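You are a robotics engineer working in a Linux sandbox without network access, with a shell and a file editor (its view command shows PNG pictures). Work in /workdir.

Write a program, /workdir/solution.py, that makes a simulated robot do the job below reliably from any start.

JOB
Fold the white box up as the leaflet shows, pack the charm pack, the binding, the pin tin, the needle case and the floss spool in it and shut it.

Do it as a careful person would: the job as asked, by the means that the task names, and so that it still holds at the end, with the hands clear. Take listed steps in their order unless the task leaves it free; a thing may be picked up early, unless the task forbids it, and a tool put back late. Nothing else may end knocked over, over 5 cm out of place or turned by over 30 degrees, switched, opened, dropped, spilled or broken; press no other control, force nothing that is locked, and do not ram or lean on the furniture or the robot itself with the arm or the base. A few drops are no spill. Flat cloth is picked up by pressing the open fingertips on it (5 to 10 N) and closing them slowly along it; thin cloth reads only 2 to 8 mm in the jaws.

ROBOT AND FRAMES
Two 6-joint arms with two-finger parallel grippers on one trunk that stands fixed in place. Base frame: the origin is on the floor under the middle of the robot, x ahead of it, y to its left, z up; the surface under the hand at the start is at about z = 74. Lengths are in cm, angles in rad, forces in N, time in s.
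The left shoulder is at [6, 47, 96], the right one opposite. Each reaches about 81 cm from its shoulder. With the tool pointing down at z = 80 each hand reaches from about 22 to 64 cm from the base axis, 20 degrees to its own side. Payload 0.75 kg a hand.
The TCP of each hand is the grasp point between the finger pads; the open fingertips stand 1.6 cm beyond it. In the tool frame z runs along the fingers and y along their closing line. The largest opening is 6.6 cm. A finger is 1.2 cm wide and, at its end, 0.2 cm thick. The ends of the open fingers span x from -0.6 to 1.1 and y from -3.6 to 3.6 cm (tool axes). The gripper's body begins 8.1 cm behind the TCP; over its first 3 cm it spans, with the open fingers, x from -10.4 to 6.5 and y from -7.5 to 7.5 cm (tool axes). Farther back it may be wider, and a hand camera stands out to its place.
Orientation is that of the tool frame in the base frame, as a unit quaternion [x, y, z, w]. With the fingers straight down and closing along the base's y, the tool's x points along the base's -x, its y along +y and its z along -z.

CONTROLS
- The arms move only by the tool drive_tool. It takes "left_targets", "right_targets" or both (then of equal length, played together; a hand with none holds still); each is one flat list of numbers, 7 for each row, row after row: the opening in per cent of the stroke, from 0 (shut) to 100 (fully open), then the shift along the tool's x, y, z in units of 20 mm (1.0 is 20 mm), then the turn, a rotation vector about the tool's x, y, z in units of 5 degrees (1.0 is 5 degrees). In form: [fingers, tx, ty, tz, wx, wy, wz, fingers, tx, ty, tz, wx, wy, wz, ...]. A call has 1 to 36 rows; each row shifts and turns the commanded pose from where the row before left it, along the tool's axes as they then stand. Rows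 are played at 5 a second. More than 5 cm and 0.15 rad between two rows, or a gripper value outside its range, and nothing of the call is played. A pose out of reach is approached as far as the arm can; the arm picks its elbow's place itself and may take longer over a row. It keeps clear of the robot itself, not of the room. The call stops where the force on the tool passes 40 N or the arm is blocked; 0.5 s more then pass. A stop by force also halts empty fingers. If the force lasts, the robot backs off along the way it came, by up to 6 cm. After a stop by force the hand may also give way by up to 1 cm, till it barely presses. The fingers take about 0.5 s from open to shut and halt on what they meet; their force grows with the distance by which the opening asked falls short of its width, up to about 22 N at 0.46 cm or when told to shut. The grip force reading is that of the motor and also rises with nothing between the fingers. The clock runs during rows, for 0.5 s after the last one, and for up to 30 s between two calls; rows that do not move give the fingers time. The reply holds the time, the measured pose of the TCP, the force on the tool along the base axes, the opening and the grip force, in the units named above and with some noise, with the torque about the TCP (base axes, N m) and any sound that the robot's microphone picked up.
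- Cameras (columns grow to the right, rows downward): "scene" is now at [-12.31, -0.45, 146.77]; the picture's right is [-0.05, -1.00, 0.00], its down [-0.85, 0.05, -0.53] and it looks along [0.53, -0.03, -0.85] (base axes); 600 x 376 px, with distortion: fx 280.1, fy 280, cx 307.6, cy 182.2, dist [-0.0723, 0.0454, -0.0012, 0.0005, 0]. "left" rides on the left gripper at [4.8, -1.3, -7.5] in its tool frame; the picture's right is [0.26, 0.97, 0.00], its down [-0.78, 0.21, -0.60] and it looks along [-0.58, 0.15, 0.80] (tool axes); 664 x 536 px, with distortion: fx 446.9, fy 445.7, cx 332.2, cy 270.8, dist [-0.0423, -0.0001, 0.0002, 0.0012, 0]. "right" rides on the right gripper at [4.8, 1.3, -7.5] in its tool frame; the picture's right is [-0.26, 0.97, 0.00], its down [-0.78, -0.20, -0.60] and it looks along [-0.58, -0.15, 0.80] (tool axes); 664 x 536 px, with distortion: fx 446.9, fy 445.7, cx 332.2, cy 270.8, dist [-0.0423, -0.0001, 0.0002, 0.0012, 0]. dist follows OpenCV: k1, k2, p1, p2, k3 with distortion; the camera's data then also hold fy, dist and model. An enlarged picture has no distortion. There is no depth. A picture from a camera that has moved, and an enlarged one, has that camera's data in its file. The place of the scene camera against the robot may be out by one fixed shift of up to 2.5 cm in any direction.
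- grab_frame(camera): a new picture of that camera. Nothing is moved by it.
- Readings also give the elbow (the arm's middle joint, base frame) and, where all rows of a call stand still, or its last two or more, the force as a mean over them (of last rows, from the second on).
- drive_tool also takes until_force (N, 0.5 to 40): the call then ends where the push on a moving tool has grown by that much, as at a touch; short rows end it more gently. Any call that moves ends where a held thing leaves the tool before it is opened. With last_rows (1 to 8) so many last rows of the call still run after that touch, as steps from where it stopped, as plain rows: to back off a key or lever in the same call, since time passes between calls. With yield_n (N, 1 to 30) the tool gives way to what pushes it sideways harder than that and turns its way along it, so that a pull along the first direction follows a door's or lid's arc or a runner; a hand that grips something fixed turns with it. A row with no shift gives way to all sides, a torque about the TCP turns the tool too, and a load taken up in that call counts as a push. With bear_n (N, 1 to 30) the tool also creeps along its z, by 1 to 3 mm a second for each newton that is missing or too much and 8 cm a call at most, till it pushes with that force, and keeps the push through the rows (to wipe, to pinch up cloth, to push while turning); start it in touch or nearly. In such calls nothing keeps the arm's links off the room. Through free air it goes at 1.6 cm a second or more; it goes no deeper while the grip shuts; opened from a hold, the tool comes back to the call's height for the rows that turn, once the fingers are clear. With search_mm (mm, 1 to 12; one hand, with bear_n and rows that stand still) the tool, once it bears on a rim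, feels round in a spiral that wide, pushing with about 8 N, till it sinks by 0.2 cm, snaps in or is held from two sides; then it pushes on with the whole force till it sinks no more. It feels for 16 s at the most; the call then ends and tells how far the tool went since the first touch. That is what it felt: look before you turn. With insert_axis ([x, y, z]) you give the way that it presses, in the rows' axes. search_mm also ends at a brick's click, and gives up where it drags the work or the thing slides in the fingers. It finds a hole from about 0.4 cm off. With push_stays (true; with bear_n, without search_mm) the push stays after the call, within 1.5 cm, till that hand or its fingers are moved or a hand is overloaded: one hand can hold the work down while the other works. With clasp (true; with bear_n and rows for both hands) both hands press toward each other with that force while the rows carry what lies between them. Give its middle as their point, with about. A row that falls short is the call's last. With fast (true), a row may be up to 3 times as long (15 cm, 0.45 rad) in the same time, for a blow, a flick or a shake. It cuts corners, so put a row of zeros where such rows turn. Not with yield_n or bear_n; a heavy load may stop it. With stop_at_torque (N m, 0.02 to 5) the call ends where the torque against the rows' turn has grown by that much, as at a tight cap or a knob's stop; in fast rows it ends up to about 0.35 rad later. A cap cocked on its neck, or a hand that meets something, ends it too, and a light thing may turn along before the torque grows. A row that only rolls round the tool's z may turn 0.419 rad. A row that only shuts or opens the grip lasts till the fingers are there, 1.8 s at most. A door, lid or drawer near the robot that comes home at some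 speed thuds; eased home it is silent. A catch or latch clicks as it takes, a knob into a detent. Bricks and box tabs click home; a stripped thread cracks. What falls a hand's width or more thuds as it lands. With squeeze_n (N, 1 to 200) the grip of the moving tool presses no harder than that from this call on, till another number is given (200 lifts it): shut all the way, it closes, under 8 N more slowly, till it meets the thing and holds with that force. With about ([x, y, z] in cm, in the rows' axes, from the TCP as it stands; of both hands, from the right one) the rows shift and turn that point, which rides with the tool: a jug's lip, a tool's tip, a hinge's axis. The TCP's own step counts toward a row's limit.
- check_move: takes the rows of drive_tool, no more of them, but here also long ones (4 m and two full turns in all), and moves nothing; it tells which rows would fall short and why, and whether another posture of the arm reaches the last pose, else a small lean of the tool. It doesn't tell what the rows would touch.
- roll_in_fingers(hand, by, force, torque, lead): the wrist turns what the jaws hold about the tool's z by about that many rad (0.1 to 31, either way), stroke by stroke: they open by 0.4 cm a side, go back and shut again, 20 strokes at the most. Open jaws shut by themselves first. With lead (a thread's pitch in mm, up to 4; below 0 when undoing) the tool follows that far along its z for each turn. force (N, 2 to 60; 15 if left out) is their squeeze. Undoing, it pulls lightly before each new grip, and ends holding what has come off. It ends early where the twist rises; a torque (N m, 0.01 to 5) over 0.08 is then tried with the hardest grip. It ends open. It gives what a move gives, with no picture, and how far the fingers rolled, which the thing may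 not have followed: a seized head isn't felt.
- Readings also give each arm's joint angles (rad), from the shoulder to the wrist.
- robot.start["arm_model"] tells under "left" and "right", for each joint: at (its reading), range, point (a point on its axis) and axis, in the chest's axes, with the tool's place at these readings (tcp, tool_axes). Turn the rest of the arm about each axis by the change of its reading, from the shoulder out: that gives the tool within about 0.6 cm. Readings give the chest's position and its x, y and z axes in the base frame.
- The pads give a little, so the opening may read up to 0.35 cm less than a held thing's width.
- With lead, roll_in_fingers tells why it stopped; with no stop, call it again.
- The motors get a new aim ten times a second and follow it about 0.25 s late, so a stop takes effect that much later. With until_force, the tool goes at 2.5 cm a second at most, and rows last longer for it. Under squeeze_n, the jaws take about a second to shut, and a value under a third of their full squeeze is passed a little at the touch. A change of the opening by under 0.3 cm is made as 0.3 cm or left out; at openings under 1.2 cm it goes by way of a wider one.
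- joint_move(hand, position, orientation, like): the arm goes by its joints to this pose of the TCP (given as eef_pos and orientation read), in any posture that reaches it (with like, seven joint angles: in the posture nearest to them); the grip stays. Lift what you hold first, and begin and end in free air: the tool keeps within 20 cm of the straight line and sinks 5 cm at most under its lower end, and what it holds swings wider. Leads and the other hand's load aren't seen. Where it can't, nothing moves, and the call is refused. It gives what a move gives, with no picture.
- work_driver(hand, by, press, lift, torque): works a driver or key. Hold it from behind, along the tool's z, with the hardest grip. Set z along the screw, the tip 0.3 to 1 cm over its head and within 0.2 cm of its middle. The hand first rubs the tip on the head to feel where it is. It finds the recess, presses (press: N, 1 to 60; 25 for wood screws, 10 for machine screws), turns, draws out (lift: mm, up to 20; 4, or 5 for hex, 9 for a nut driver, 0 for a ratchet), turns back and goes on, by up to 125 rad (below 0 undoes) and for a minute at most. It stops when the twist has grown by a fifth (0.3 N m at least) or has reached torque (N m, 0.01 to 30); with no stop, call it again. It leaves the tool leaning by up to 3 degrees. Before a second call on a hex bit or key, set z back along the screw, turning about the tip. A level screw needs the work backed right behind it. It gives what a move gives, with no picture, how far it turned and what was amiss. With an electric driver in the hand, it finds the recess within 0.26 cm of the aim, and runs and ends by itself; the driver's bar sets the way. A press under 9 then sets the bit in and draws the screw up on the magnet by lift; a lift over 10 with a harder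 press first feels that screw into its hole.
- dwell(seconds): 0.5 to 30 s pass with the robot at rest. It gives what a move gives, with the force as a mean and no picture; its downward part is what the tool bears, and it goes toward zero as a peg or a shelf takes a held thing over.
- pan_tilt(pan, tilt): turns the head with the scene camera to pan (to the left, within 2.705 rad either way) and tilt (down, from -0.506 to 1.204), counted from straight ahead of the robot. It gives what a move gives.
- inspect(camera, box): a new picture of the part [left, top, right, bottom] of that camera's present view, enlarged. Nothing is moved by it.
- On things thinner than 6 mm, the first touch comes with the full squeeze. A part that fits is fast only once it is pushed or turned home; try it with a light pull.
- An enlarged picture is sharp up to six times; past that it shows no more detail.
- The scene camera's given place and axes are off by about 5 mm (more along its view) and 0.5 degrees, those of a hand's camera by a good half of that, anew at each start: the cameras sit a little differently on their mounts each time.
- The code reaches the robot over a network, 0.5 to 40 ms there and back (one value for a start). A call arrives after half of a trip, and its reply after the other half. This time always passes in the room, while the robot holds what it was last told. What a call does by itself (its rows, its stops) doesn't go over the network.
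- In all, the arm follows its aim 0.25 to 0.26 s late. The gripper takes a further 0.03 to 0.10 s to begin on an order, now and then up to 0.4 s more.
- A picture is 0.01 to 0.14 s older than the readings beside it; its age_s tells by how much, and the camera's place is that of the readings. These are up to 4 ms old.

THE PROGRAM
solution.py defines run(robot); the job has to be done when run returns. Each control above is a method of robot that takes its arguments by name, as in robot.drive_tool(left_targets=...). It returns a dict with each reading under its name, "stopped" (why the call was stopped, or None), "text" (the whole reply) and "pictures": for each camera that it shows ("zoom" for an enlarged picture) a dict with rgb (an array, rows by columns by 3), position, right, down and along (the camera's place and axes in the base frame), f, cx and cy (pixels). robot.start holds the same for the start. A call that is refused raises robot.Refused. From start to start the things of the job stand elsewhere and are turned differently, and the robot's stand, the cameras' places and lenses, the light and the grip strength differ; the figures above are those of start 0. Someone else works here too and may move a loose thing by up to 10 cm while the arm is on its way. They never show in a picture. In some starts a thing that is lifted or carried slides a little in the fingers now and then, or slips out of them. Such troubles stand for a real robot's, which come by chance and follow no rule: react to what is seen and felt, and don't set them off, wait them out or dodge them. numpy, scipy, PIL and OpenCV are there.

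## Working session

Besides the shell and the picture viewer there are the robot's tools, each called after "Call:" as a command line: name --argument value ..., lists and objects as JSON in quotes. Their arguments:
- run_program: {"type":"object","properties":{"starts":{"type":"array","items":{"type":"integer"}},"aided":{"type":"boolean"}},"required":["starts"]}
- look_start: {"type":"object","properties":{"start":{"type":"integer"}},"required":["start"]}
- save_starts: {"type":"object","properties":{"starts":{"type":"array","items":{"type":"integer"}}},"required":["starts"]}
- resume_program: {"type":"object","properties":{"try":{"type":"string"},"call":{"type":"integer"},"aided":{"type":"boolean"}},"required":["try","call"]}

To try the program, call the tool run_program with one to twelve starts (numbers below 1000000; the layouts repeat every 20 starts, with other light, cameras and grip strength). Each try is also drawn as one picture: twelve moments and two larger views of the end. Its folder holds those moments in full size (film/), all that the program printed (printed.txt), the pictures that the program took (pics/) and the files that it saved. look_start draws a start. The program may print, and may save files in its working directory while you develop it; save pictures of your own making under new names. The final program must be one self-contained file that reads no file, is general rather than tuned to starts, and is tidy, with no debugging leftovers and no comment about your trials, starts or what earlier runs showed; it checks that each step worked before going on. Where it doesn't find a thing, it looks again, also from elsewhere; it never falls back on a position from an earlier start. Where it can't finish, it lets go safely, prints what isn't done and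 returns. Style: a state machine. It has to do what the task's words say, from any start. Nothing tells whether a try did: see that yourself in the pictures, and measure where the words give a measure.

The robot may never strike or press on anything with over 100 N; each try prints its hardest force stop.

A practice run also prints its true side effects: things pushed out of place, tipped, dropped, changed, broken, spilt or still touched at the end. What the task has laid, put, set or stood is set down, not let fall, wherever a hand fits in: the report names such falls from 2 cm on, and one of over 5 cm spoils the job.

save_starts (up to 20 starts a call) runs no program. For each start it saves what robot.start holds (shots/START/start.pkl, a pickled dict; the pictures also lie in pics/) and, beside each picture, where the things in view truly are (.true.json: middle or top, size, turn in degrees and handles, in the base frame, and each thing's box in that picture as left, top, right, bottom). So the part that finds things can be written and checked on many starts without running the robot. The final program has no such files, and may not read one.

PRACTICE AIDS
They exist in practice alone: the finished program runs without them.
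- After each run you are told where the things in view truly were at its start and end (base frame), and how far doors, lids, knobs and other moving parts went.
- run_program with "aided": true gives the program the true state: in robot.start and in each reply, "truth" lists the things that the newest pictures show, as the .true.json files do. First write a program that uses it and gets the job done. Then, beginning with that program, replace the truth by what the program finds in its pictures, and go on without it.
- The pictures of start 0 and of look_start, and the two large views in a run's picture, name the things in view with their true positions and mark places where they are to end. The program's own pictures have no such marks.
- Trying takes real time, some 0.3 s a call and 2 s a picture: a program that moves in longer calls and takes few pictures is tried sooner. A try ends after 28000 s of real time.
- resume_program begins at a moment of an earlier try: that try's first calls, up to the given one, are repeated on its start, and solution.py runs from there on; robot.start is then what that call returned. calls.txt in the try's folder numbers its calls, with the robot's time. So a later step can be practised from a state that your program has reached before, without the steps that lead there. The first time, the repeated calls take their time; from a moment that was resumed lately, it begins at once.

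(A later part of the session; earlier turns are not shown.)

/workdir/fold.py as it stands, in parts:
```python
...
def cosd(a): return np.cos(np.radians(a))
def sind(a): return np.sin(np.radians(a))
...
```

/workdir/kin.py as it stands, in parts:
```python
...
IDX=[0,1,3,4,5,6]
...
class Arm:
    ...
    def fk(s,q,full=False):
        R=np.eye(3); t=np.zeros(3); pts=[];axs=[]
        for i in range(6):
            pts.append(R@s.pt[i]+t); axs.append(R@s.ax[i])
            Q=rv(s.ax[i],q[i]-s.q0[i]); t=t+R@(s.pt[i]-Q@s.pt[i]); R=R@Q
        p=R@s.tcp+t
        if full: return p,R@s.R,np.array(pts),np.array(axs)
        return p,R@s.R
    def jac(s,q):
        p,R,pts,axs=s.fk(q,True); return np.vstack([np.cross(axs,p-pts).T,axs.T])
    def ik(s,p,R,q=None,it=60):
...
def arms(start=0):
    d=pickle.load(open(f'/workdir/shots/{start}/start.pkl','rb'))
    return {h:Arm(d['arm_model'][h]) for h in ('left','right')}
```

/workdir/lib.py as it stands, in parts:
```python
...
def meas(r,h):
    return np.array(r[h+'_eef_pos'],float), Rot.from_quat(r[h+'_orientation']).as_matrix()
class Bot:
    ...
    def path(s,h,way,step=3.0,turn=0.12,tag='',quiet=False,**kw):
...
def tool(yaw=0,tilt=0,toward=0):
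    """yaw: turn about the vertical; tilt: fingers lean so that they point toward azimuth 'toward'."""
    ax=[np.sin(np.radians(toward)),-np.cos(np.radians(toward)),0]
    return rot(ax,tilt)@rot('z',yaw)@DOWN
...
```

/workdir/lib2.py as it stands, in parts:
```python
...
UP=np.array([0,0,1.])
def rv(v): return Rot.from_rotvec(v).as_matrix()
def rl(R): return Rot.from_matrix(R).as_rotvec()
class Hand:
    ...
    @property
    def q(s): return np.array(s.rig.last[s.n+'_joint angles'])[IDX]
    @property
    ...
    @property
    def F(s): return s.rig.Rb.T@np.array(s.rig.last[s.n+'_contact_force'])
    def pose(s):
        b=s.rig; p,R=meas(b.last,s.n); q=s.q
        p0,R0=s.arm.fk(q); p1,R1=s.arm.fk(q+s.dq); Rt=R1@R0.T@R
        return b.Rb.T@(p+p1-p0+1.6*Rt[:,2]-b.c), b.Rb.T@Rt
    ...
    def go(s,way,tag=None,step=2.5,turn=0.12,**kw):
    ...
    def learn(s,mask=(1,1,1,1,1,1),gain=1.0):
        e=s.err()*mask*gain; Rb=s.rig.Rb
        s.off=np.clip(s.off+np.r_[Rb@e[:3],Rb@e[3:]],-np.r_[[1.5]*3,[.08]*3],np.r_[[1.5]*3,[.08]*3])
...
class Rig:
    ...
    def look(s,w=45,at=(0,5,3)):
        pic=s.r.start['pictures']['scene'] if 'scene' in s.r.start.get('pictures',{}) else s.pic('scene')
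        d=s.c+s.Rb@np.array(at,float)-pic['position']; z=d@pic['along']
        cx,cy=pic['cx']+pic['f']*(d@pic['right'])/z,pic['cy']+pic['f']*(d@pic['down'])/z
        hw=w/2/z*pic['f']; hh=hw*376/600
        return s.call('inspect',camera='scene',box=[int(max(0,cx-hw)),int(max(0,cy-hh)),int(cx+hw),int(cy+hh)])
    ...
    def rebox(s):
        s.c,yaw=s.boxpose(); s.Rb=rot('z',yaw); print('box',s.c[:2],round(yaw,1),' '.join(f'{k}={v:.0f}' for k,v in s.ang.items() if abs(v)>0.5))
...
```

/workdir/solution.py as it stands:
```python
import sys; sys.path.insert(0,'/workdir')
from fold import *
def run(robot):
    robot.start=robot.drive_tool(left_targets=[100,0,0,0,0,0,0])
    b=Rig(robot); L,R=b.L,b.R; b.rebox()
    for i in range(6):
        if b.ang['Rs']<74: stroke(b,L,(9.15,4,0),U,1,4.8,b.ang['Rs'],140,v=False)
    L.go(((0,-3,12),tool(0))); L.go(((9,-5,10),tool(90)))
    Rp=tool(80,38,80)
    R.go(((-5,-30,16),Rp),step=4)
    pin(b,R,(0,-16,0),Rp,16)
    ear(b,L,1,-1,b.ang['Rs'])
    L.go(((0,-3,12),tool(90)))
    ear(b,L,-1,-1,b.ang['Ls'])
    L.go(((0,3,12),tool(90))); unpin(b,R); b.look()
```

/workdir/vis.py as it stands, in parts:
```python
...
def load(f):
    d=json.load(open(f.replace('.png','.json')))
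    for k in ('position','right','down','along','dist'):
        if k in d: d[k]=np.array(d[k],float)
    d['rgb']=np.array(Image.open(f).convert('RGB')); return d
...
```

View /workdir/start0/pics/000_scene.png

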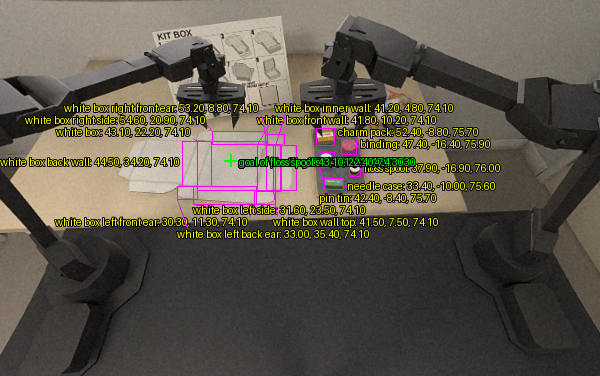

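```bash
cd /workdir && ls runs; ls runs/001_start0/pics | head -30; tail -30 runs/018_start0/printed.txt | cut -c1-220
```

```text
002_start0
003_start0
004_start0
004_start3
004_start6
005_start0
006_start0
007_start0
008_start0
009_start0
010_start0
011_start0
012_start0
013_start0
014_start0
015_start0
016_start0
017_start0
018_start0
box [37.7 19.7] -9.5 Ls=77
   d 0.29 drift [-0.23 -0.22  0.03] box [37.5 19.9] -9.6 Ls=77 Rs=3
   d 0.31 drift [ 0.12 -0.42  0.02] box [37.3 19.9] -9.2 Ls=77 Rs=18
   d 1.43 drift [-0.23 -0.16  0.04] box [37.  20.1] -9.2 Ls=77 Rs=36
[50] held 1.16 l p=[7.8 4.1 0.5] e=[0.15 0.01 0.06] [-1.7  0.8  1.6] F=[ 3  4 16] w=1.29 | Ls=77 Rs=135 RB=-2 RF=-2
   d 2.17 drift [-0.25 -0.18  0.04] box [36.5 20.2] -9.6 Ls=77 Rs=80 RB=-1 RF=-1
[62] pin r p=[  0.2 -15.5   0.8] e=[-0.    0.01  0.  ] [-0.   0.1  0.4] F=[-1 -5 17] w=6.6 | box[0.1 0.4 0.2] yaw0 tilt0 Rs=80 RB=-1 RF=-1
[68] ear50 l p=[ 11.9 -12.4   2.7] e=[0.24 0.05 0.  ] [-0.  -0.2 -0.6] F=[ 16 -11  -4] w=6.53 | box[0.1 0.4 0.2] yaw0 tilt0 Rs=94 RF=21
[69] ear100 l p=[  9.7 -11.2   3.5] e=[-0.1  -1.34  0.79] [-1.  -1.2 -0.3] F=[ 14 -12  -2] w=6.47 | box[-0.5  0.6  0.4] yaw2 tilt2 Bw=2 Fw=-8 Wt=3 Rs=99 RF=48 Iw=3
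[70] ear150 l p=[10.5 -7.1  2.9] e=[-0.51 -0.27  0.2 ] [-0.3  0.4 -0.2] F=[-2 -1 -3] w=6.57 | box[-1.3  0.8  0.2] yaw3 tilt0 Bw=0 Fw=-0 Wt=-0 Rs=82 RF=133 Iw=0
[71] squeeze l p=[ 9.1 -6.   2.6] e=[ 0.12  0.28 -0.09] [ 0.2  0.2 -0.3] F=[12 -6 -4] w=0.96 | box[-1.3  0.8  0.2] yaw3 tilt0 Rs=75 RF=172
[73] off l p=[ 10.1 -10.1   6.8] e=[-0.01  1.01 -0.86] [1.1 0.8 0.2] F=[ 1  0 -4] w=6.6 | box[-1.3  0.8  0.2] yaw3 tilt0 Rs=70 RF=103
box [35.4 21.2] -6.3 Ls=77 Rs=70 RB=-1 RF=103 Iw=1
[80] ear50 l p=[ -9.6 -11.7   8.8] e=[2.29 0.76 6.13] [-0.   0.5 -0.1] F=[-6  6  1] w=6.6 | 
[81] ear100 l p=[-7.7 -9.3  8.3] e=[2.39 0.58 5.6 ] [ 0.5  0.7 -0.1] F=[ 5 -6 -3] w=6.6 | 
[82] ear150 l p=[-8.8 -6.3  8.4] e=[2.47 0.51 5.68] [ 0.1  0.1 -0.3] F=[ 5 -7 -3] w=6.6 | 
[83] squeeze l p=[-6.7 -5.8  8.9] e=[2.29 0.52 6.23] [-0.6 -0.1  0.1] F=[-4  4  1] w=0.99 | 
[85] off l p=[-8.1 -9.9 13. ] e=[2.25 1.18 5.25] [0.6 0.5 0.1] F=[ 0  0 -5] w=6.57 | 
box [35.4 21.2] -6.3 Ls=77 Rs=70 RB=-1 RF=103 Iw=1ls: cannot access 'runs/001_start0/pics': No such file or directory
```

View /workdir/runs/018_start0/pics/172_zoom.png

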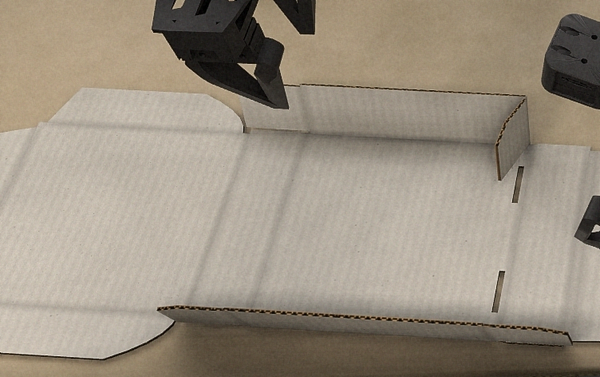

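```bash
cd /workdir && ls runs/002_start0/pics runs/003_start0/pics | grep png | head -40; cat runs/002_start0/solution.py | head -30
```

```text
000_left.png
000_right.png
000_scene.png
004_scene.png
005_zoom.png
006_zoom.png
007_zoom.png
008_zoom.png
010_left.png
011_zoom.png
013_left.png
014_scene.png
000_left.png
000_right.png
000_scene.png
004_scene.png
005_zoom.png
006_zoom.png
007_zoom.png
008_zoom.png
009_zoom.png
010_zoom.png
011_zoom.png
012_zoom.png
013_zoom.png
014_zoom.png
015_zoom.png
016_zoom.png
017_zoom.png
026_zoom.png
028_zoom.png
031_zoom.png
032_left.png
034_zoom.png
import numpy as np, pickle, json
from scipy.spatial.transform import Rotation as Rot
from PIL import Image

DOWN = np.array([[-1,0,0],[0,1,0],[0,0,-1.]])
class A:
    def __init__(s, robot):
        s.r = robot; s.last = robot.start
        s.cmd = {h:(np.array(robot.start[h+'_eef_pos'],float), Rot.from_quat(robot.start[h+'_orientation']).as_matrix()) for h in ('left','right')}
    def rows(s,h,p,R,g,step=3.0):
        p0,R0 = s.cmd[h]
        rv = Rot.from_matrix(R0.T@R).as_rotvec()
        n = int(max(1,np.ceil(np.linalg.norm(p-p0)/step),np.ceil(np.linalg.norm(rv)/0.12)))
        out=[]; Rc=R0
        for i in range(n):
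            out += [g]+list(Rc.T@(p-p0)/n/2)+list(np.degrees(rv/n)/5)
            Rc = Rc@Rot.from_rotvec(rv/n).as_matrix()
        s.cmd[h]=(p,R)
        return [float(x) for x in out]
    def go(s,h,p,R=DOWN,g=100):
        r = s.r.drive_tool(**{h+'_targets':s.rows(h,np.array(p,float),R,g)})
        print('GO',h,p); print(r['text']); print(list(r.keys()), list(r.get('pictures',{}).keys()))
        s.last=r
        return r
def run(robot):
    a=A(robot)
    print(robot.start.get('truth'))
    a.go('left',[25,62,105])
    a.go('right',[25,-35,105])
    r=robot.grab_frame(camera='scene'); print(r['text']); print(r.get('truth'))
```

View /workdir/runs/002_start0/pics/010_left.png

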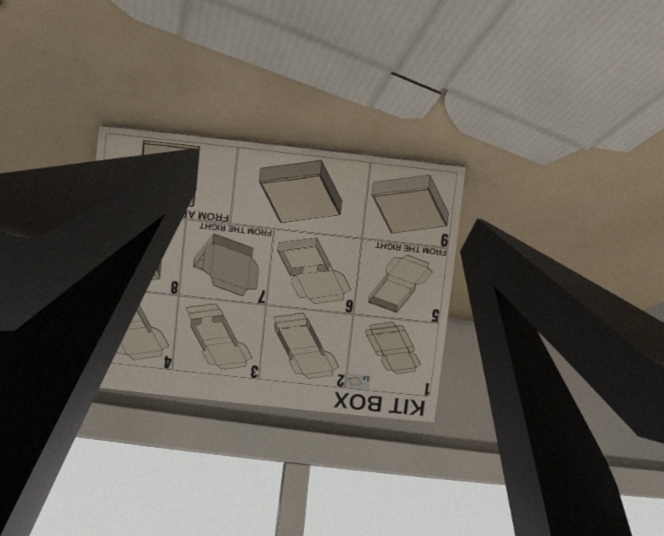

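View /workdir/runs/002_start0/pics/005_zoom.png

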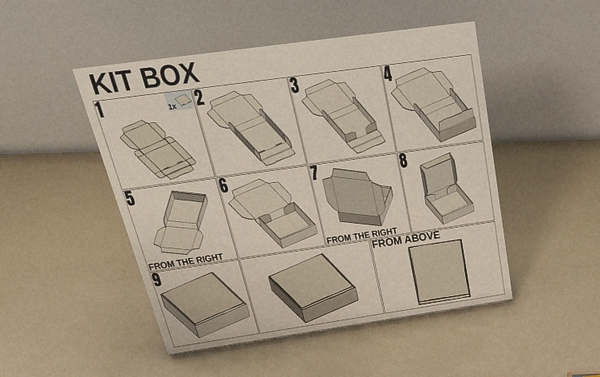

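```bash
cd /workdir && sed -n 100,118p runs/018_start0/calls.txt; cat geo.py | head -40
```

```text
100 134.3 s drive_tool
101 135.2 s drive_tool
102 136.1 s drive_tool
103 137.1 s drive_tool
104 149.6 s dwell
105 151.3 s drive_tool
106 153.5 s drive_tool
107 154.2 s drive_tool
108 155.5 s drive_tool
109 158.8 s drive_tool
110 162.2 s drive_tool
111 165.3 s drive_tool
112 167.4 s drive_tool
113 168.3 s drive_tool
114 169.3 s drive_tool
115 171.0 s drive_tool
116 171.8 s drive_tool
117 173.4 s drive_tool
118 174.3 s drive_tool
import json, numpy as np
from collections import defaultdict
acc=defaultdict(list)
for s in range(20):
    T={}
    for c in ['scene','left','right']:
        for t in json.load(open(f'shots/{s}/pics/000_{c}.true.json'))['things']: T[t['name']]=t
    b=T['white box']; c=np.array(b['centre'])
    l=np.array(T['white box left side']['centre']); r=np.array(T['white box right side']['centre']) if 'white box right side' in T else c
    u=r-l; u/=np.linalg.norm(u); v=np.cross([0,0,1],u)
    R=np.array([u,v,[0,0,1]])
    for k,t in T.items():
        if k.startswith('white box'):
            for f in ['centre','pivot','top']:
                if f in t: acc[k,f].append(R@(np.array(t[f])-c))
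            if 'handles' in t:
                for i,h in enumerate(t['handles']): acc[k,'h%d'%i].append(R@(np.array(h)-c))
            if 'axis' in t: acc[k,'axis'].append(R@np.array(t['axis']))
            if 'shut_open' in t: acc[k,'so'].append(t['shut_open'])
    print(s,[k for k in T if not k.startswith('white box')], round(np.degrees(np.arctan2(u[1],u[0])),1))
for k in sorted(acc): print(k,len(acc[k]),np.mean(acc[k],0).round(2))
```

```bash
cd /workdir && cat >> fold.py <<'EOF'
def frame(y,pref):
    y=np.array(y,float); y/=np.linalg.norm(y); z=np.array(pref,float); z=z-(z@y)*y; z/=np.linalg.norm(z)
    return np.array([np.cross(y,z),y,z]).T
def shift(b,H,c,yaw,s=1,ths=80):
    R=tool(90); p=np.array([s*(9.15+3.5*cosd(ths)),0,2.6])
    H.go((p+6*UP,R,5),squeeze_n=200); H.go([(p,R,5),(p,R,2),(p,R,0),(p,R,0),(p,R,0)],'grip')
    b.rebox(); p,R=H.pose(); p[2]=2.7
    Q=b.Rb.T@rot('z',yaw); p1=b.Rb.T@(np.r_[c,74]-b.c)+Q@p
    H.go([(p+(p1-p)*t,rv(rl(Q)*t)@R,0) for t in np.linspace(0,1,8)[1:]],'shift')
    H.learn(); H.go(H.aim,'fix'); p,R=H.pose()
    H.go([(p,R,2),(p,R,5),(p,R,5),(p+6*UP,R,5)]); H.off[:]=0; b.rebox()
def ear_pose(s,e,ths,th,flip,r=4.6,h=3.0,w=0):
    a=s*U*cosd(ths)+UP*sind(ths); n0=s*U*sind(ths)-UP*cosd(ths)
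    d=e*V*cosd(th)-n0*sind(th); n=n0*cosd(th)+e*V*sind(th)
    R=frame(n,-UP-0.5*a)
    if (R[:,0]@d)*flip>0: R=R@rot('z',180)
    return np.array([s*9.15,e*9.3,0.15])+h*a+r*d,R,w
def check(b,lw,rw):
    rows={}
    for H,way in ((b.L,lw),(b.R,rw)):
        c,g=H.cmd,H.g; rows[H.n+'_targets']=[float(x) for x in np.ravel(H.rows(way,999,9))]; H.cmd,H.g=c,g
    return b.r.check_move(**rows)['text']
EOF
cat > solution.py <<'EOF'
import sys; sys.path.insert(0,'/workdir')
from fold import *
def run(robot):
    robot.start=robot.drive_tool(left_targets=[100,0,0,0,0,0,0])
    b=Rig(robot); L,R=b.L,b.R; b.look(); b.rebox()
    L.go(((6,0,11),tool(90)))
    shift(b,L,(34.5,19.5),-15)
    L.go(((0,0,12),tool(0))); R.go(((0,-35,16),tool(80,45,80)),step=4)
    for s,flip,pins in ((-1,1,[(7,-18.5,45,90),(7,-18.5,45,120),(-7,-18.5,45,90)]),(1,-1,[(-7,-18.5,45,90),(0,-18.5,45,90)])):
        for u,v,t,az in pins:
            lw=[ear_pose(s,-1,80,th,flip) for th in range(0,161,20)]
            lw=[(lw[0][0]+6*UP,)+lw[0][1:]]+lw
            print(s,u,v,t,az,check(b,lw,[((u,v,0.3),tool(az,t,az),0)]*len(lw))[:700])
EOF
```

```text
(no output)
```

Call:
resume_program --try "018_start0" --call 108 --aided true

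```text
start 0: the program ran to its end; ended at 177 s after 16 calls; force stops 0; side effects: none; picture: runs/019_start0/film.png
truly, at the start (base frame, cm): white box middle [43.1, 22.2, 74.1], turned -6.0 degrees; charm pack middle [52.4, -8.8, 75.7], turned -86.0 degrees; white box inside top [43.1, 22.4, 74.3], turned -6.0 degrees; binding middle [47.4, -16.4, 75.9], turned -90.0 degrees; pin tin middle [42.4, -8.4, 75.7], turned -90.0 degrees; needle case middle [33.4, -10.0, 75.6], turned -96.0 degrees; floss spool middle [37.9, -16.9, 76.0], turned -90.0 degrees; white box left side middle [31.6, 23.5, 74.1], turned to 0.0 degrees (shut 90.0, open 0.0); white box front wall middle [41.8, 10.2, 74.1], turned to -0.0 degrees (shut 90.0, open 0.0); white box wall top middle [41.5, 7.5, 74.1], turned to -0.0 degrees (shut 90.0, open 0.0); white box left front ear middle [30.3, 11.3, 74.1], turned to -0.0 degrees (shut 90.0, open 0.0); white box back wall middle [44.5, 34.2, 74.1], turned to -0.0 degrees (shut 90.0, open 0.0); white box right side middle [54.6, 20.9, 74.1], turned to 0.0 degrees (shut 90.0, open 0.0); white box inner wall middle [41.2, 4.8, 74.1], turned to 0.0 degrees (shut 90.0, open 0.0); white box left back ear middle [33.0, 35.4, 74.1], turned to 0.0 degrees (shut 90.0, open 0.0); white box right front ear middle [53.2, 8.8, 74.1], turned to -0.0 degrees (shut 90.0, open 0.0)
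truly, at the end (base frame, cm): white box middle [36.3, 19.2, 74.1], turned -15.0 degrees; charm pack middle [52.4, -8.8, 75.7], turned -86.0 degrees; white box inside top [36.3, 19.4, 74.3], turned -15.0 degrees; binding middle [47.4, -16.4, 75.9], turned -90.0 degrees; pin tin middle [42.4, -8.4, 75.7], turned -90.0 degrees; needle case middle [33.4, -10.0, 75.6], turned -96.0 degrees; floss spool middle [37.9, -16.9, 76.0], turned -90.0 degrees; white box right side middle [45.5, 16.8, 76.5], turned to 80.4 degrees (shut 90.0, open 0.0); white box left side middle [26.9, 21.7, 76.5], turned to 76.8 degrees (shut 90.0, open 0.0); white box back wall middle [39.3, 30.9, 74.2], turned to 0.0 degrees (shut 90.0, open 0.0); white box front wall middle [33.2, 7.5, 74.2], turned to 0.2 degrees (shut 90.0, open 0.0); white box right back ear middle [48.6, 28.5, 76.5], turned to -1.3 degrees (shut 90.0, open 0.0); white box right front ear middle [42.5, 5.0, 76.5], turned to -1.2 degrees (shut 90.0, open 0.0); white box left back ear middle [29.9, 33.3, 76.5], turned to -0.1 degrees (shut 90.0, open 0.0); white box left front ear middle [23.8, 9.8, 76.5], turned to -0.1 degrees (shut 90.0, open 0.0); white box wall top middle [32.6, 4.9, 74.2], turned to -0.0 degrees (shut 90.0, open 0.0)
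truly, parts that move: white box left side turns from 90 (shut) to 0 (open) degrees: 0 at the start, 0 to 77.2 on the way, 76.8 at the end; white box front wall turns from 90 (shut) to 0 (open) degrees: -0 at the start, -0 to 0.3 on the way, 0.2 at the end; white box wall top turns from 90 (shut) to 0 (open) degrees: -0 at the start, -0 to -0 on the way, -0 at the end; white box left front ear turns from 90 (shut) to 0 (open) degrees: -0 at the start, -0.1 to -0 on the way, -0.1 at the end; white box back wall turns from 90 (shut) to 0 (open) degrees: -0 at the start, -0 to 0.2 on the way, 0 at the end; white box right side turns from 90 (shut) to 0 (open) degrees: 0 at the start, 0 to 135.3 on the way, 80.4 at the end; white box inner wall turns from 90 (shut) to 0 (open) degrees: 0 at the start, 0 to 0 on the way, -0 at the end; white box left back ear turns from 90 (shut) to 0 (open) degrees: 0 at the start, -0.1 to 0 on the way, -0.1 at the end
box [36.5 20.2] -9.6 Rs=80 RB=-1 RF=-1 Ls=77
[5] grip l p=[10.5 -0.4  4.1] e=[ 0.73 -0.43  1.47] [-0.7 -1.6 -0.1] F=[ 1 -2  4] w=0.26 | box[ 0.3 -0.1  0.1] yaw0 tilt0 Rs=78 RB=-1 RF=-1 Ls=77
box [36.8 20. ] -9.2 Rs=78 RB=-1 RF=-1 Ls=77
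[6] shift l p=[ 9.6 -1.3  4.1] e=[1.72 0.94 1.43] [-0.6 -2.   2.4] F=[8 0 5] w=0.23 | box[-0.  -0.4  0.1] yaw-3 tilt0 Rs=84
[7] fix l p=[ 9.  -2.   4.1] e=[1.15 0.24 1.44] [-0.3 -1.6  0.2] F=[-3  8 18] w=0.23 | box[-0.2 -0.8  0.1] yaw-5 tilt0 Rs=90
box [36.3 19.2] -14.6 Rs=80 RB=-1 RF=-1 Ls=77
-1 7 -18.5 45 90 every row is in reach
-1 7 -18.5 45 120 every row is in reach
-1 -7 -18.5 45 90 right hand would fall short: row 1, 2, 3, 4, 5, 6, 7, 8, 9, 10 (row 1: the arm would meet the robot's body; short by 4.2 cm and 0.035 rad; no clear posture reaches the last pose from here; it does with the tool turned by [-0.14, 0.175, 0.14] rad about the base axes)
1 -7 -18.5 45 90 right hand would fall short: row 1, 2, 3, 4, 5, 6, 7, 8, 9, 10 (row 1: the arm would meet the robot's body; short by 4.2 cm and 0.035 rad; no clear posture reaches the last pose from here; it does with the tool turned by [-0.14, 0.175, 0.14] rad about the base axes)
1 0 -18.5 45 90 every row is in reach
```

```bash
cd /workdir && cat > solution.py <<'EOF'
import sys; sys.path.insert(0,'/workdir')
from lib import *
def run(robot):
    b=Bot(robot); rng=np.random.default_rng(1); log=[]
    C={'left':np.array([36,24,92.]),'right':np.array([32,-14,92.])}
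    for i in range(50):
        rows={}
        for h in C:
            if i%5==0:
                p=C[h]+rng.uniform(-1,1,3)*[7,8 if h=='left' else 5,3]+[0,4 if h=='left' else -4,0]; R=tool(rng.uniform(-90,90),rng.uniform(0,30),rng.uniform(0,360))
            else:
                s=[0,0.4,1,2,4][rng.integers(1,5)]
                p=b.cmd[h][0]+rng.uniform(-1,1,3)*s*[1,1,0.5]; R=Rot.from_rotvec(rng.uniform(-1,1,3)*s*0.03).as_matrix()@b.cmd[h][1]
            rows[h]=b.rows(h,[(p,R,100)])
        n=max(map(len,rows.values()))
        r=robot.drive_tool(**{h+'_targets':sum(v+[[100,0,0,0,0,0,0]]*(n-len(v)),[]) for h,v in rows.items()})
        log.append((dict(b.cmd),{k:v for k,v in r.items() if k!='pictures'},n))
        if r['stopped']: print(i,r['stopped'])
        if i%10==3:
            r=robot.dwell(seconds=2); log.append((dict(b.cmd),{k:v for k,v in r.items() if k!='pictures'},0))
    pickle.dump(({k:v for k,v in robot.start.items() if k!='pictures'},log),open('track.pkl','wb'))
EOF
```

```text
(no output)
```

Call:
run_program --starts '[0,3,6]' --aided true

```text
start 0: the program ran to its end; ended at 76 s after 55 calls; force stops 0; side effects: none; picture: runs/020_start0/film.png
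truly, at the start (base frame, cm): white box middle [43.1, 22.2, 74.1], turned -6.0 degrees; charm pack middle [52.4, -8.8, 75.7], turned -86.0 degrees; white box inside top [43.1, 22.4, 74.3], turned -6.0 degrees; binding middle [47.4, -16.4, 75.9], turned -90.0 degrees; pin tin middle [42.4, -8.4, 75.7], turned -90.0 degrees; needle case middle [33.4, -10.0, 75.6], turned -96.0 degrees; floss spool middle [37.9, -16.9, 76.0], turned -90.0 degrees; white box left side middle [31.6, 23.5, 74.1], turned to 0.0 degrees (shut 90.0, open 0.0); white box front wall middle [41.8, 10.2, 74.1], turned to -0.0 degrees (shut 90.0, open 0.0); white box wall top middle [41.5, 7.5, 74.1], turned to -0.0 degrees (shut 90.0, open 0.0); white box left front ear middle [30.3, 11.3, 74.1], turned to -0.0 degrees (shut 90.0, open 0.0); white box back wall middle [44.5, 34.2, 74.1], turned to -0.0 degrees (shut 90.0, open 0.0); white box right side middle [54.6, 20.9, 74.1], turned to 0.0 degrees (shut 90.0, open 0.0); white box inner wall middle [41.2, 4.8, 74.1], turned to 0.0 degrees (shut 90.0, open 0.0); white box left back ear middle [33.0, 35.4, 74.1], turned to 0.0 degrees (shut 90.0, open 0.0); white box right front ear middle [53.2, 8.8, 74.1], turned to -0.0 degrees (shut 90.0, open 0.0)
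truly, at the end (base frame, cm): white box middle [43.1, 22.2, 74.1], turned -6.0 degrees; charm pack middle [52.4, -8.8, 75.7], turned -86.0 degrees; white box inside top [43.1, 22.4, 74.3], turned -6.0 degrees; binding middle [47.4, -16.4, 75.9], turned -90.0 degrees; pin tin middle [42.4, -8.4, 75.7], turned -90.0 degrees; needle case middle [33.4, -10.0, 75.6], turned -96.0 degrees; floss spool middle [37.9, -16.9, 76.0], turned -90.0 degrees; white box back wall middle [44.5, 34.2, 74.1], turned to -0.0 degrees (shut 90.0, open 0.0); kit box parts board middle [43.4, -12.4, 74.4], turned -90.0 degrees; white box left back ear middle [33.0, 35.4, 74.1], turned to 0.0 degrees (shut 90.0, open 0.0); white box lid middle [45.7, 45.7, 74.1], turned to 0.0 degrees (shut 90.0, open 0.0); white box right back ear middle [55.9, 32.9, 74.1], turned to 0.0 degrees (shut 90.0, open 0.0); white box left side middle [31.6, 23.5, 74.1], turned to 0.0 degrees (shut 90.0, open 0.0); white box left lid wing middle [35.3, 47.2, 74.1], turned to 0.0 degrees (shut 90.0, open 0.0); white box right side middle [54.6, 20.9, 74.1], turned to 0.0 degrees (shut 90.0, open 0.0); white box right lid wing middle [56.3, 44.8, 74.1], turned to 0.0 degrees (shut 90.0, open 0.0)
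truly, parts that move: white box left side turns from 90 (shut) to 0 (open) degrees: 0 at the start, 0 to 0 on the way, 0 at the end; white box front wall turns from 90 (shut) to 0 (open) degrees: -0 at the start, -0 to -0 on the way, -0 at the end; white box wall top turns from 90 (shut) to 0 (open) degrees: -0 at the start, -0 to -0 on the way, -0 at the end; white box left front ear turns from 90 (shut) to 0 (open) degrees: -0 at the start, -0 to -0 on the way, -0 at the end; white box back wall turns from 90 (shut) to 0 (open) degrees: -0 at the start, -0 to -0 on the way, -0 at the end; white box right side turns from 90 (shut) to 0 (open) degrees: 0 at the start, 0 to 0 on the way, 0 at the end; white box inner wall turns from 90 (shut) to 0 (open) degrees: 0 at the start, 0 to 0 on the way, 0 at the end; white box left back ear turns from 90 (shut) to 0 (open) degrees: 0 at the start, 0 to 0 on the way, 0 at the end

start 3: the program ran to its end; ended at 75 s after 55 calls; force stops 0; side effects: none; picture: runs/020_start3/film.png
truly, at the start (base frame, cm): white box middle [41.9, 22.9, 74.1], turned 24.0 degrees; charm pack middle [52.8, -8.3, 75.7], turned -83.0 degrees; white box inside top [41.8, 23.0, 74.3], turned 24.0 degrees; binding middle [48.2, -16.0, 75.9], turned -87.0 degrees; pin tin middle [42.8, -8.3, 75.7], turned -87.0 degrees; needle case middle [33.9, -10.2, 75.6], turned -93.0 degrees; floss spool middle [38.7, -17.0, 76.0], turned -87.0 degrees; white box left side middle [31.3, 18.3, 74.1], turned to 0.0 degrees (shut 90.0, open 0.0); kit box parts board middle [44.0, -12.2, 74.4], turned -87.0 degrees; white box front wall middle [46.7, 11.8, 74.1], turned to -0.0 degrees (shut 90.0, open 0.0); white box left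 front ear middle [36.2, 7.1, 74.1], turned to -0.0 degrees (shut 90.0, open 0.0); white box left back ear middle [26.5, 29.3, 74.1], turned to 0.0 degrees (shut 90.0, open 0.0); white box back wall middle [37.1, 34.0, 74.1], turned to -0.0 degrees (shut 90.0, open 0.0); white box wall top middle [47.8, 9.3, 74.1], turned to -0.0 degrees (shut 90.0, open 0.0); white box right side middle [52.5, 27.5, 74.1], turned to 0.0 degrees (shut 90.0, open 0.0); white box inner wall middle [48.9, 6.8, 74.1], turned to 0.0 degrees (shut 90.0, open 0.0)
truly, at the end (base frame, cm): white box middle [41.9, 22.9, 74.1], turned 24.0 degrees; charm pack middle [52.8, -8.3, 75.7], turned -83.0 degrees; white box inside top [41.8, 23.0, 74.3], turned 24.0 degrees; binding middle [48.2, -16.0, 75.9], turned -87.0 degrees; pin tin middle [42.8, -8.3, 75.7], turned -87.0 degrees; needle case middle [33.9, -10.2, 75.6], turned -93.0 degrees; floss spool middle [38.7, -17.0, 76.0], turned -87.0 degrees; kit box parts board middle [44.0, -12.2, 74.4], turned -87.0 degrees; white box back wall middle [37.1, 34.0, 74.1], turned to -0.0 degrees (shut 90.0, open 0.0); white box right back ear middle [47.7, 38.5, 74.1], turned to 0.0 degrees (shut 90.0, open 0.0); white box right side middle [52.5, 27.5, 74.1], turned to 0.0 degrees (shut 90.0, open 0.0); white box lid middle [32.5, 44.6, 74.1], turned to 0.0 degrees (shut 90.0, open 0.0); white box left back ear middle [26.5, 29.3, 74.1], turned to 0.0 degrees (shut 90.0, open 0.0); white box right lid wing middle [42.1, 49.1, 74.1], turned to 0.0 degrees (shut 90.0, open 0.0); white box left side middle [31.3, 18.3, 74.1], turned to 0.0 degrees (shut 90.0, open 0.0); white box left lid wing middle [22.7, 40.6, 74.1], turned to 0.0 degrees (shut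 90.0, open 0.0)
truly, parts that move: white box left side turns from 90 (shut) to 0 (open) degrees: 0 at the start, 0 to 0 on the way, 0 at the end; white box front wall turns from 90 (shut) to 0 (open) degrees: -0 at the start, -0 to -0 on the way, -0 at the end; white box left front ear turns from 90 (shut) to 0 (open) degrees: -0 at the start, -0 to -0 on the way, -0 at the end; white box left back ear turns from 90 (shut) to 0 (open) degrees: 0 at the start, 0 to 0 on the way, 0 at the end; white box back wall turns from 90 (shut) to 0 (open) degrees: -0 at the start, -0 to -0 on the way, -0 at the end; white box wall top turns from 90 (shut) to 0 (open) degrees: -0 at the start, -0 to -0 on the way, -0 at the end; white box right side turns from 90 (shut) to 0 (open) degrees: 0 at the start, 0 to 0 on the way, 0 at the end; white box inner wall turns from 90 (shut) to 0 (open) degrees: 0 at the start, 0 to 0 on the way, 0 at the end

start 6: the program ran to its end; ended at 77 s after 55 calls; force stops 0; side effects: none; picture: runs/020_start6/film.png
truly, at the start (base frame, cm): white box middle [44.7, 20.9, 74.1], turned 0.0 degrees; charm pack middle [51.7, -8.0, 75.7], turned -86.0 degrees; white box inside top [44.7, 21.1, 74.3], turned 0.0 degrees; binding middle [46.6, -15.5, 75.9], turned -90.0 degrees; pin tin middle [41.7, -7.5, 75.7], turned -90.0 degrees; needle case middle [32.7, -8.9, 75.6], turned -96.0 degrees; floss spool middle [37.1, -16.0, 76.0], turned -90.0 degrees; kit box parts board middle [42.6, -11.5, 74.4], turned -90.0 degrees; doll quilt middle [64.1, -33.2, 75.9], its own corners [[61.7, -37.5, 74.1], [55.2, -32.1, 74.1], [77.2, -33.3, 74.1], [72.4, -44.7, 74.1]], 26% lying open; white box left front ear middle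 [33.1, 8.7, 74.1], turned to -0.0 degrees (shut 90.0, open 0.0); white box left side middle [33.2, 21.0, 74.1], turned to 0.0 degrees (shut 90.0, open 0.0); white box inner wall middle [44.7, 3.4, 74.1], turned to 0.0 degrees (shut 90.0, open 0.0); white box front wall middle [44.7, 8.9, 74.1], turned to -0.0 degrees (shut 90.0, open 0.0); white box wall top middle [44.7, 6.1, 74.1], turned to -0.0 degrees (shut 90.0, open 0.0); white box left back ear middle [33.2, 33.0, 74.1], turned to 0.0 degrees (shut 90.0, open 0.0); white box back wall middle [44.7, 33.0, 74.1], turned to -0.0 degrees (shut 90.0, open 0.0)
truly, at the end (base frame, cm): white box middle [44.7, 20.9, 74.1], turned 0.0 degrees; charm pack middle [51.7, -8.0, 75.7], turned -86.0 degrees; white box inside top [44.7, 21.1, 74.3], turned 0.0 degrees; binding middle [46.6, -15.5, 75.9], turned -90.0 degrees; pin tin middle [41.7, -7.5, 75.7], turned -90.0 degrees; needle case middle [32.7, -8.9, 75.6], turned -96.0 degrees; floss spool middle [37.1, -16.0, 76.0], turned -90.0 degrees; kit box parts board middle [42.6, -11.5, 74.4], turned -90.0 degrees; white box back wall middle [44.7, 33.0, 74.1], turned to -0.0 degrees (shut 90.0, open 0.0); white box left back ear middle [33.2, 33.0, 74.1], turned to 0.0 degrees (shut 90.0, open 0.0); white box lid middle [44.8, 44.6, 74.1], turned to 0.0 degrees (shut 90.0, open 0.0); white box left side middle [33.2, 21.0, 74.1], turned to 0.0 degrees (shut 90.0, open 0.0); white box left lid wing middle [34.2, 44.9, 74.1], turned to 0.0 degrees (shut 90.0, open 0.0); white box right back ear middle [56.3, 33.0, 74.1], turned to 0.0 degrees (shut 90.0, open 0.0); white box right lid wing middle [55.3, 44.9, 74.1], turned to 0.0 degrees (shut 90.0, open 0.0);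 white box right side middle [56.3, 20.9, 74.1], turned to 0.0 degrees (shut 90.0, open 0.0)
truly, parts that move: white box left front ear turns from 90 (shut) to 0 (open) degrees: -0 at the start, -0 to -0 on the way, -0 at the end; white box left side turns from 90 (shut) to 0 (open) degrees: 0 at the start, 0 to 0 on the way, 0 at the end; white box inner wall turns from 90 (shut) to 0 (open) degrees: 0 at the start, 0 to 0 on the way, 0 at the end; white box front wall turns from 90 (shut) to 0 (open) degrees: -0 at the start, -0 to -0 on the way, -0 at the end; white box wall top turns from 90 (shut) to 0 (open) degrees: -0 at the start, -0 to -0 on the way, -0 at the end; white box left back ear turns from 90 (shut) to 0 (open) degrees: 0 at the start, 0 to 0 on the way, 0 at the end; white box back wall turns from 90 (shut) to 0 (open) degrees: -0 at the start, -0 to -0 on the way, -0 at the end; white box left lid wing turns from 90 (shut) to 0 (open) degrees: 0 at the start, 0 to 0 on the way, 0 at the end
```

```bash
cd /workdir; ls runs/020*
```

```text
runs/020_start0:
calls.txt
film
film.png
pics
printed.txt
solution.py
track.pkl

runs/020_start3:
calls.txt
film
film.png
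pics
printed.txt
solution.py
track.pkl

runs/020_start6:
calls.txt
film
film.png
pics
printed.txt
solution.py
track.pkl
```

```bash
cd /workdir && cat > trk.py <<'EOF'
import pickle, numpy as np
from kin import *; from lib import meas
np.set_printoptions(precision=2,suppress=True,linewidth=170)
import matplotlib; matplotlib.use('Agg'); import matplotlib.pyplot as plt
fig,ax=plt.subplots(6,6,figsize=(18,11))
D={}
for k,s in enumerate((0,3,6)):
    st,log=pickle.load(open(f'runs/020_start{s}/track.pkl','rb'))
    for j,h in enumerate(('left','right')):
        A=Arm(st['arm_model'][h]); Q=[];C=[];F=[];E=[]
        for cmd,r,n in log:
            q=np.array(r[h+'_joint angles'])[IDX]; p,R=meas(r,h)
            qm,e=A.ik(p,R,q); qc,e2=A.ik(*cmd[h],q); Q.append(qm); C.append(qc); E.append(qm-q); F.append(np.r_[r[h+'_contact_force'],r[h+'_moment']])
        Q,C,F=map(np.array,(Q,C,F)); D[s,h]=(A,Q,C,F,[l[2] for l in log])
        print(s,h,'model-q',np.degrees(np.abs(E).max(0)),'err mean',np.degrees((Q-C).mean(0)),'sd',np.degrees((Q-C).std(0)))
        for i in range(6):
            ax[2*k+j,i].scatter(np.clip(np.degrees(np.diff(C[:,i])),-6,6),np.degrees((Q-C)[1:,i]),s=8); ax[2*k+j,i].grid()
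plt.tight_layout(); plt.savefig('v/a.png',dpi=70); pickle.dump(D,open('trk.pkl','wb'))
EOF
python3 trk.py
```

```text
Traceback (most recent call last):
  File "/workdir/trk.py", line 4, in <module>
    import matplotlib; matplotlib.use('Agg'); import matplotlib.pyplot as plt
    ^^^^^^^^^^^^^^^^^
ModuleNotFoundError: No module named 'matplotlib'
```

```bash
cd /workdir && cat > trk.py <<'EOF'
import pickle, numpy as np, cv2
from kin import *; from lib import meas
np.set_printoptions(precision=2,suppress=True,linewidth=170)
im=np.full((6*150,6*200,3),255,np.uint8)
D={}
for k,s in enumerate((0,3,6)):
    st,log=pickle.load(open(f'runs/020_start{s}/track.pkl','rb'))
    for j,h in enumerate(('left','right')):
        A=Arm(st['arm_model'][h]); Q=[];C=[];F=[];E=[]
        for cmd,r,n in log:
            q=np.array(r[h+'_joint angles'])[IDX]; p,R=meas(r,h)
            qm,e=A.ik(p,R,q); qc,e2=A.ik(*cmd[h],q); Q.append(qm); C.append(qc); E.append(qm-q); F.append(np.r_[r[h+'_contact_force'],r[h+'_moment']])
        Q,C,F=map(np.array,(Q,C,F)); D[s,h]=(A,Q,C,F,[l[2] for l in log])
        print(s,h,'model-q',np.degrees(np.abs(E).max(0)),'err mean',np.degrees((Q-C).mean(0)),'sd',np.degrees((Q-C).std(0)))
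        for i in range(6):
            ox,oy=100+200*i,75+150*(2*k+j)
            cv2.line(im,(ox-90,oy),(ox+90,oy),(200,200,200)); cv2.line(im,(ox,oy-70),(ox,oy+70),(200,200,200))
            for x,y in zip(np.clip(np.degrees(np.diff(C[:,i])),-6,6),np.degrees((Q-C)[1:,i])): cv2.circle(im,(int(ox+15*x),int(oy-35*y)),2,(0,0,200),-1)
cv2.imwrite('v/a.png',im); pickle.dump(D,open('trk.pkl','wb'))
EOF
python3 trk.py
```

```text
0 left model-q [0.15 0.11 0.09 0.23 0.18 0.19] err mean [-0.01 -0.11  0.25  0.16 -0.06 -0.05] sd [0.24 0.5  0.42 0.4  0.27 0.5 ]
0 right model-q [0.09 0.13 0.21 0.16 0.2  0.16] err mean [-0.07 -0.11  0.16  0.25 -0.06 -0.13] sd [0.24 0.5  0.43 0.25 0.24 0.36]
3 left model-q [0.12 0.13 0.15 0.26 0.16 0.31] err mean [-0.14 -0.13  0.31  0.31 -0.03 -0.37] sd [0.33 0.49 0.47 0.39 0.33 0.45]
3 right model-q [0.11 0.12 0.13 0.17 0.14 0.21] err mean [-0.01 -0.2   0.23  0.02 -0.13  0.03] sd [0.3  0.57 0.56 0.29 0.27 0.45]
6 left model-q [0.12 0.1  0.14 0.21 0.21 0.21] err mean [-0.02 -0.02  0.3   0.66 -0.06 -0.36] sd [0.33 0.48 0.4  0.44 0.23 0.55]
6 right model-q [0.09 0.13 0.16 0.18 0.16 0.23] err mean [ 0.04 -0.09  0.3  -0.57 -0.16  0.32] sd [0.19 0.53 0.44 0.28 0.26 0.38]
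```

View /workdir/v/a.png

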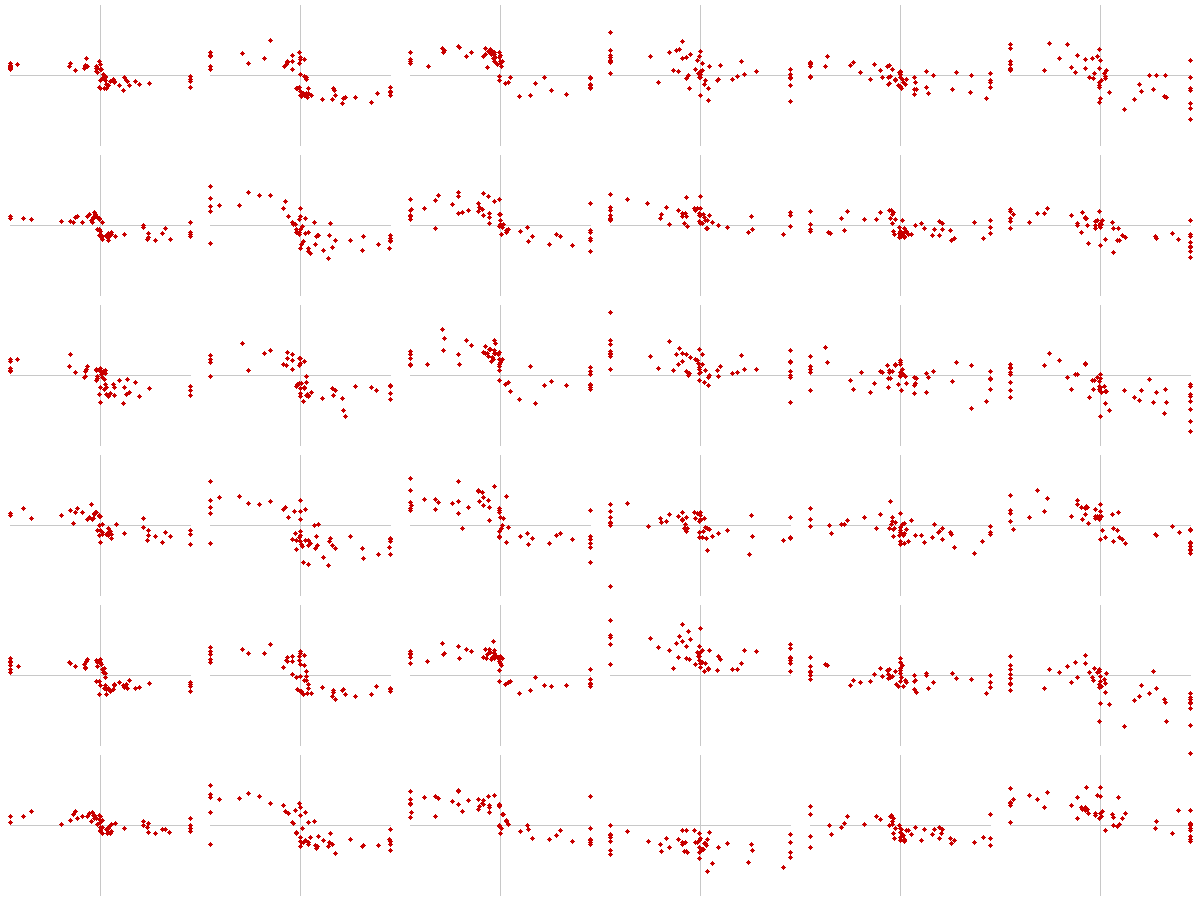

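```bash
cd /workdir && cat > trk2.py <<'EOF'
import pickle, numpy as np
from kin import *; from lib import meas
from scipy.optimize import least_squares
np.set_printoptions(precision=2,suppress=True,linewidth=170)
D=pickle.load(open('trk.pkl','rb'))
for (s,h),(A,Q,C,F,N) in D.items():
    P=[A.fk(c) for c in C]; path=[]
    for k in range(1,len(C)):
        n=max(1,N[k]); q=C[k-1]; L=[]; r=Rot.from_matrix(P[k-1][1].T@P[k][1]).as_rotvec()
        for t in np.arange(1,n+1)/n:
            q,_=A.ik(P[k-1][0]*(1-t)+P[k][0]*t,P[k-1][1]@Rot.from_rotvec(r*t).as_matrix(),q); L.append(q)
        path.append(L)
    J=np.array([A.jac(c) for c in C]); Ji=np.linalg.inv(J)
    G=[]
    for c in C:
        pf,Rf,pts,axs=A.fk(c,True)
        G.append([axs[i]@sum(np.cross(pp-pts[i],[0,0,-mm]) for pp,mm,k in [((pts[1]+pts[2])/2,.8,1),((pts[2]+pts[4])/2,.9,2),((pts[4]+pf)/2,.9,5)] if k>=i) for i in range(6)])
    G=np.array(G)/50
    def sim(z):
        w=np.radians(z[:6]); x=C[0].copy(); out=[]
        for k,L in enumerate(path):
            ww=w+np.radians(z[18:24])*np.abs(G[k+1])
            for c in L: x=np.clip(x,c-ww,c+ww)
            out.append(x+Ji[k+1]@np.r_[z[6:9],np.radians(z[9:12])]+np.radians(z[12:18])*G[k+1])
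        return np.array(out)
    def res(z): return np.r_[np.degrees(sim(z)-Q[1:]).ravel(),z[6:]*0.1]
    z=least_squares(res,np.r_[[.3]*6,np.zeros(18)],loss='soft_l1',f_scale=0.2).x
    E=np.einsum('kij,kj->ki',J[1:],sim(z)-Q[1:]); E0=np.einsum('kij,kj->ki',J[1:],C[1:]-Q[1:])
    print(s,h,'play',z[:6],'load',z[19:21],'off',z[6:12],'grav',z[13:17],'rms',E[:,:3].std(0),'was',E0[:,:3].std(0))
    T=np.einsum('kij,ki->kj',J,F*[1,1,1,100,100,100])/100
    off=Ji@np.r_[z[6:9],np.radians(z[9:12])]
    fits=[np.polyfit((C+off-Q)[:,i],T[:,i],1) for i in range(6)]
    print('     K',np.array(fits)[:,0],'res deg',np.array([np.degrees(np.std(T[:,i]-np.polyval(fits[i],(C+off-Q)[:,i]))/fits[i][0]) for i in range(6)]))
EOF
python3 trk2.py
```

```text
0 left play [0.24 0.19 1.04 0.25 0.04 0.36] load [ 0.3  -0.91] off [ 0.13 -0.13  0.37 -0.53 -0.53  0.02] grav [0.38 0.44 1.07 2.26] rms [0.06 0.07 0.07] was [0.17 0.18 0.23]
     K [ -37.16   -2.76 -241.09   -4.47  -18.55   -8.1 ] res deg [ -0.53 -10.82  -0.24  -3.3   -3.65  -0.46]
0 right play [0.21 0.22 0.07 0.17 0.13 0.28] load [0.32 0.52] off [ 0.29  0.37  0.58  1.01 -0.61 -0.01] grav [0.35 1.2  2.93 0.1 ] rms [0.06 0.07 0.07] was [0.18 0.19 0.19]
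     K [ -41.92   14.55 -254.42  -11.28   62.81   -7.71] res deg [-0.49  1.61 -0.2  -0.97  1.27 -0.37]
3 left play [0.3  0.09 0.81 0.23 0.09 0.29] load [ 0.35 -0.58] off [ 0.13 -0.11  0.42 -0.6  -0.45 -0.12] grav [0.41 0.56 1.67 2.01] rms [0.11 0.1  0.12] was [0.22 0.22 0.22]
     K [ -18.89    5.07 -235.6    -9.11  -24.94   -6.92] res deg [-0.97  7.06 -0.31 -1.52 -2.91 -0.57]
3 right play [0.26 0.52 1.62 0.17 0.14 0.38] load [ 0.11 -1.48] off [ 0.28  0.34  0.5   0.79 -0.72  0.03] grav [0.23 1.17 0.9  2.44] rms [0.1  0.09 0.11] was [0.22 0.23 0.21]
     K [ -40.76   18.96 -203.5   -10.64   83.83  -10.84] res deg [-0.45  1.78 -0.34 -1.22  0.96 -0.34]
6 left play [0.34 0.14 0.78 0.25 0.1  0.38] load [ 0.34 -0.55] off [ 0.03 -0.23  0.25 -0.75 -0.12 -0.01] grav [ 0.29  0.49 -0.22  4.35] rms [0.06 0.07 0.08] was [0.21 0.21 0.22]
     K [ -23.9     3.28 -287.19    4.36  -71.64   -6.97] res deg [-0.73 10.52 -0.17  3.16 -0.93 -0.58]
6 right play [0.17 0.11 1.09 0.13 0.17 0.28] load [ 0.42 -0.84] off [ 0.31  0.12  0.31  0.19 -0.93 -0.05] grav [0.27 0.85 1.1  0.62] rms [0.07 0.05 0.07] was [0.17 0.17 0.19]
     K [ -38.62   15.69 -248.5    -6.52   63.61  -11.76] res deg [-0.55  1.37 -0.2  -1.84  1.25 -0.36]
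```

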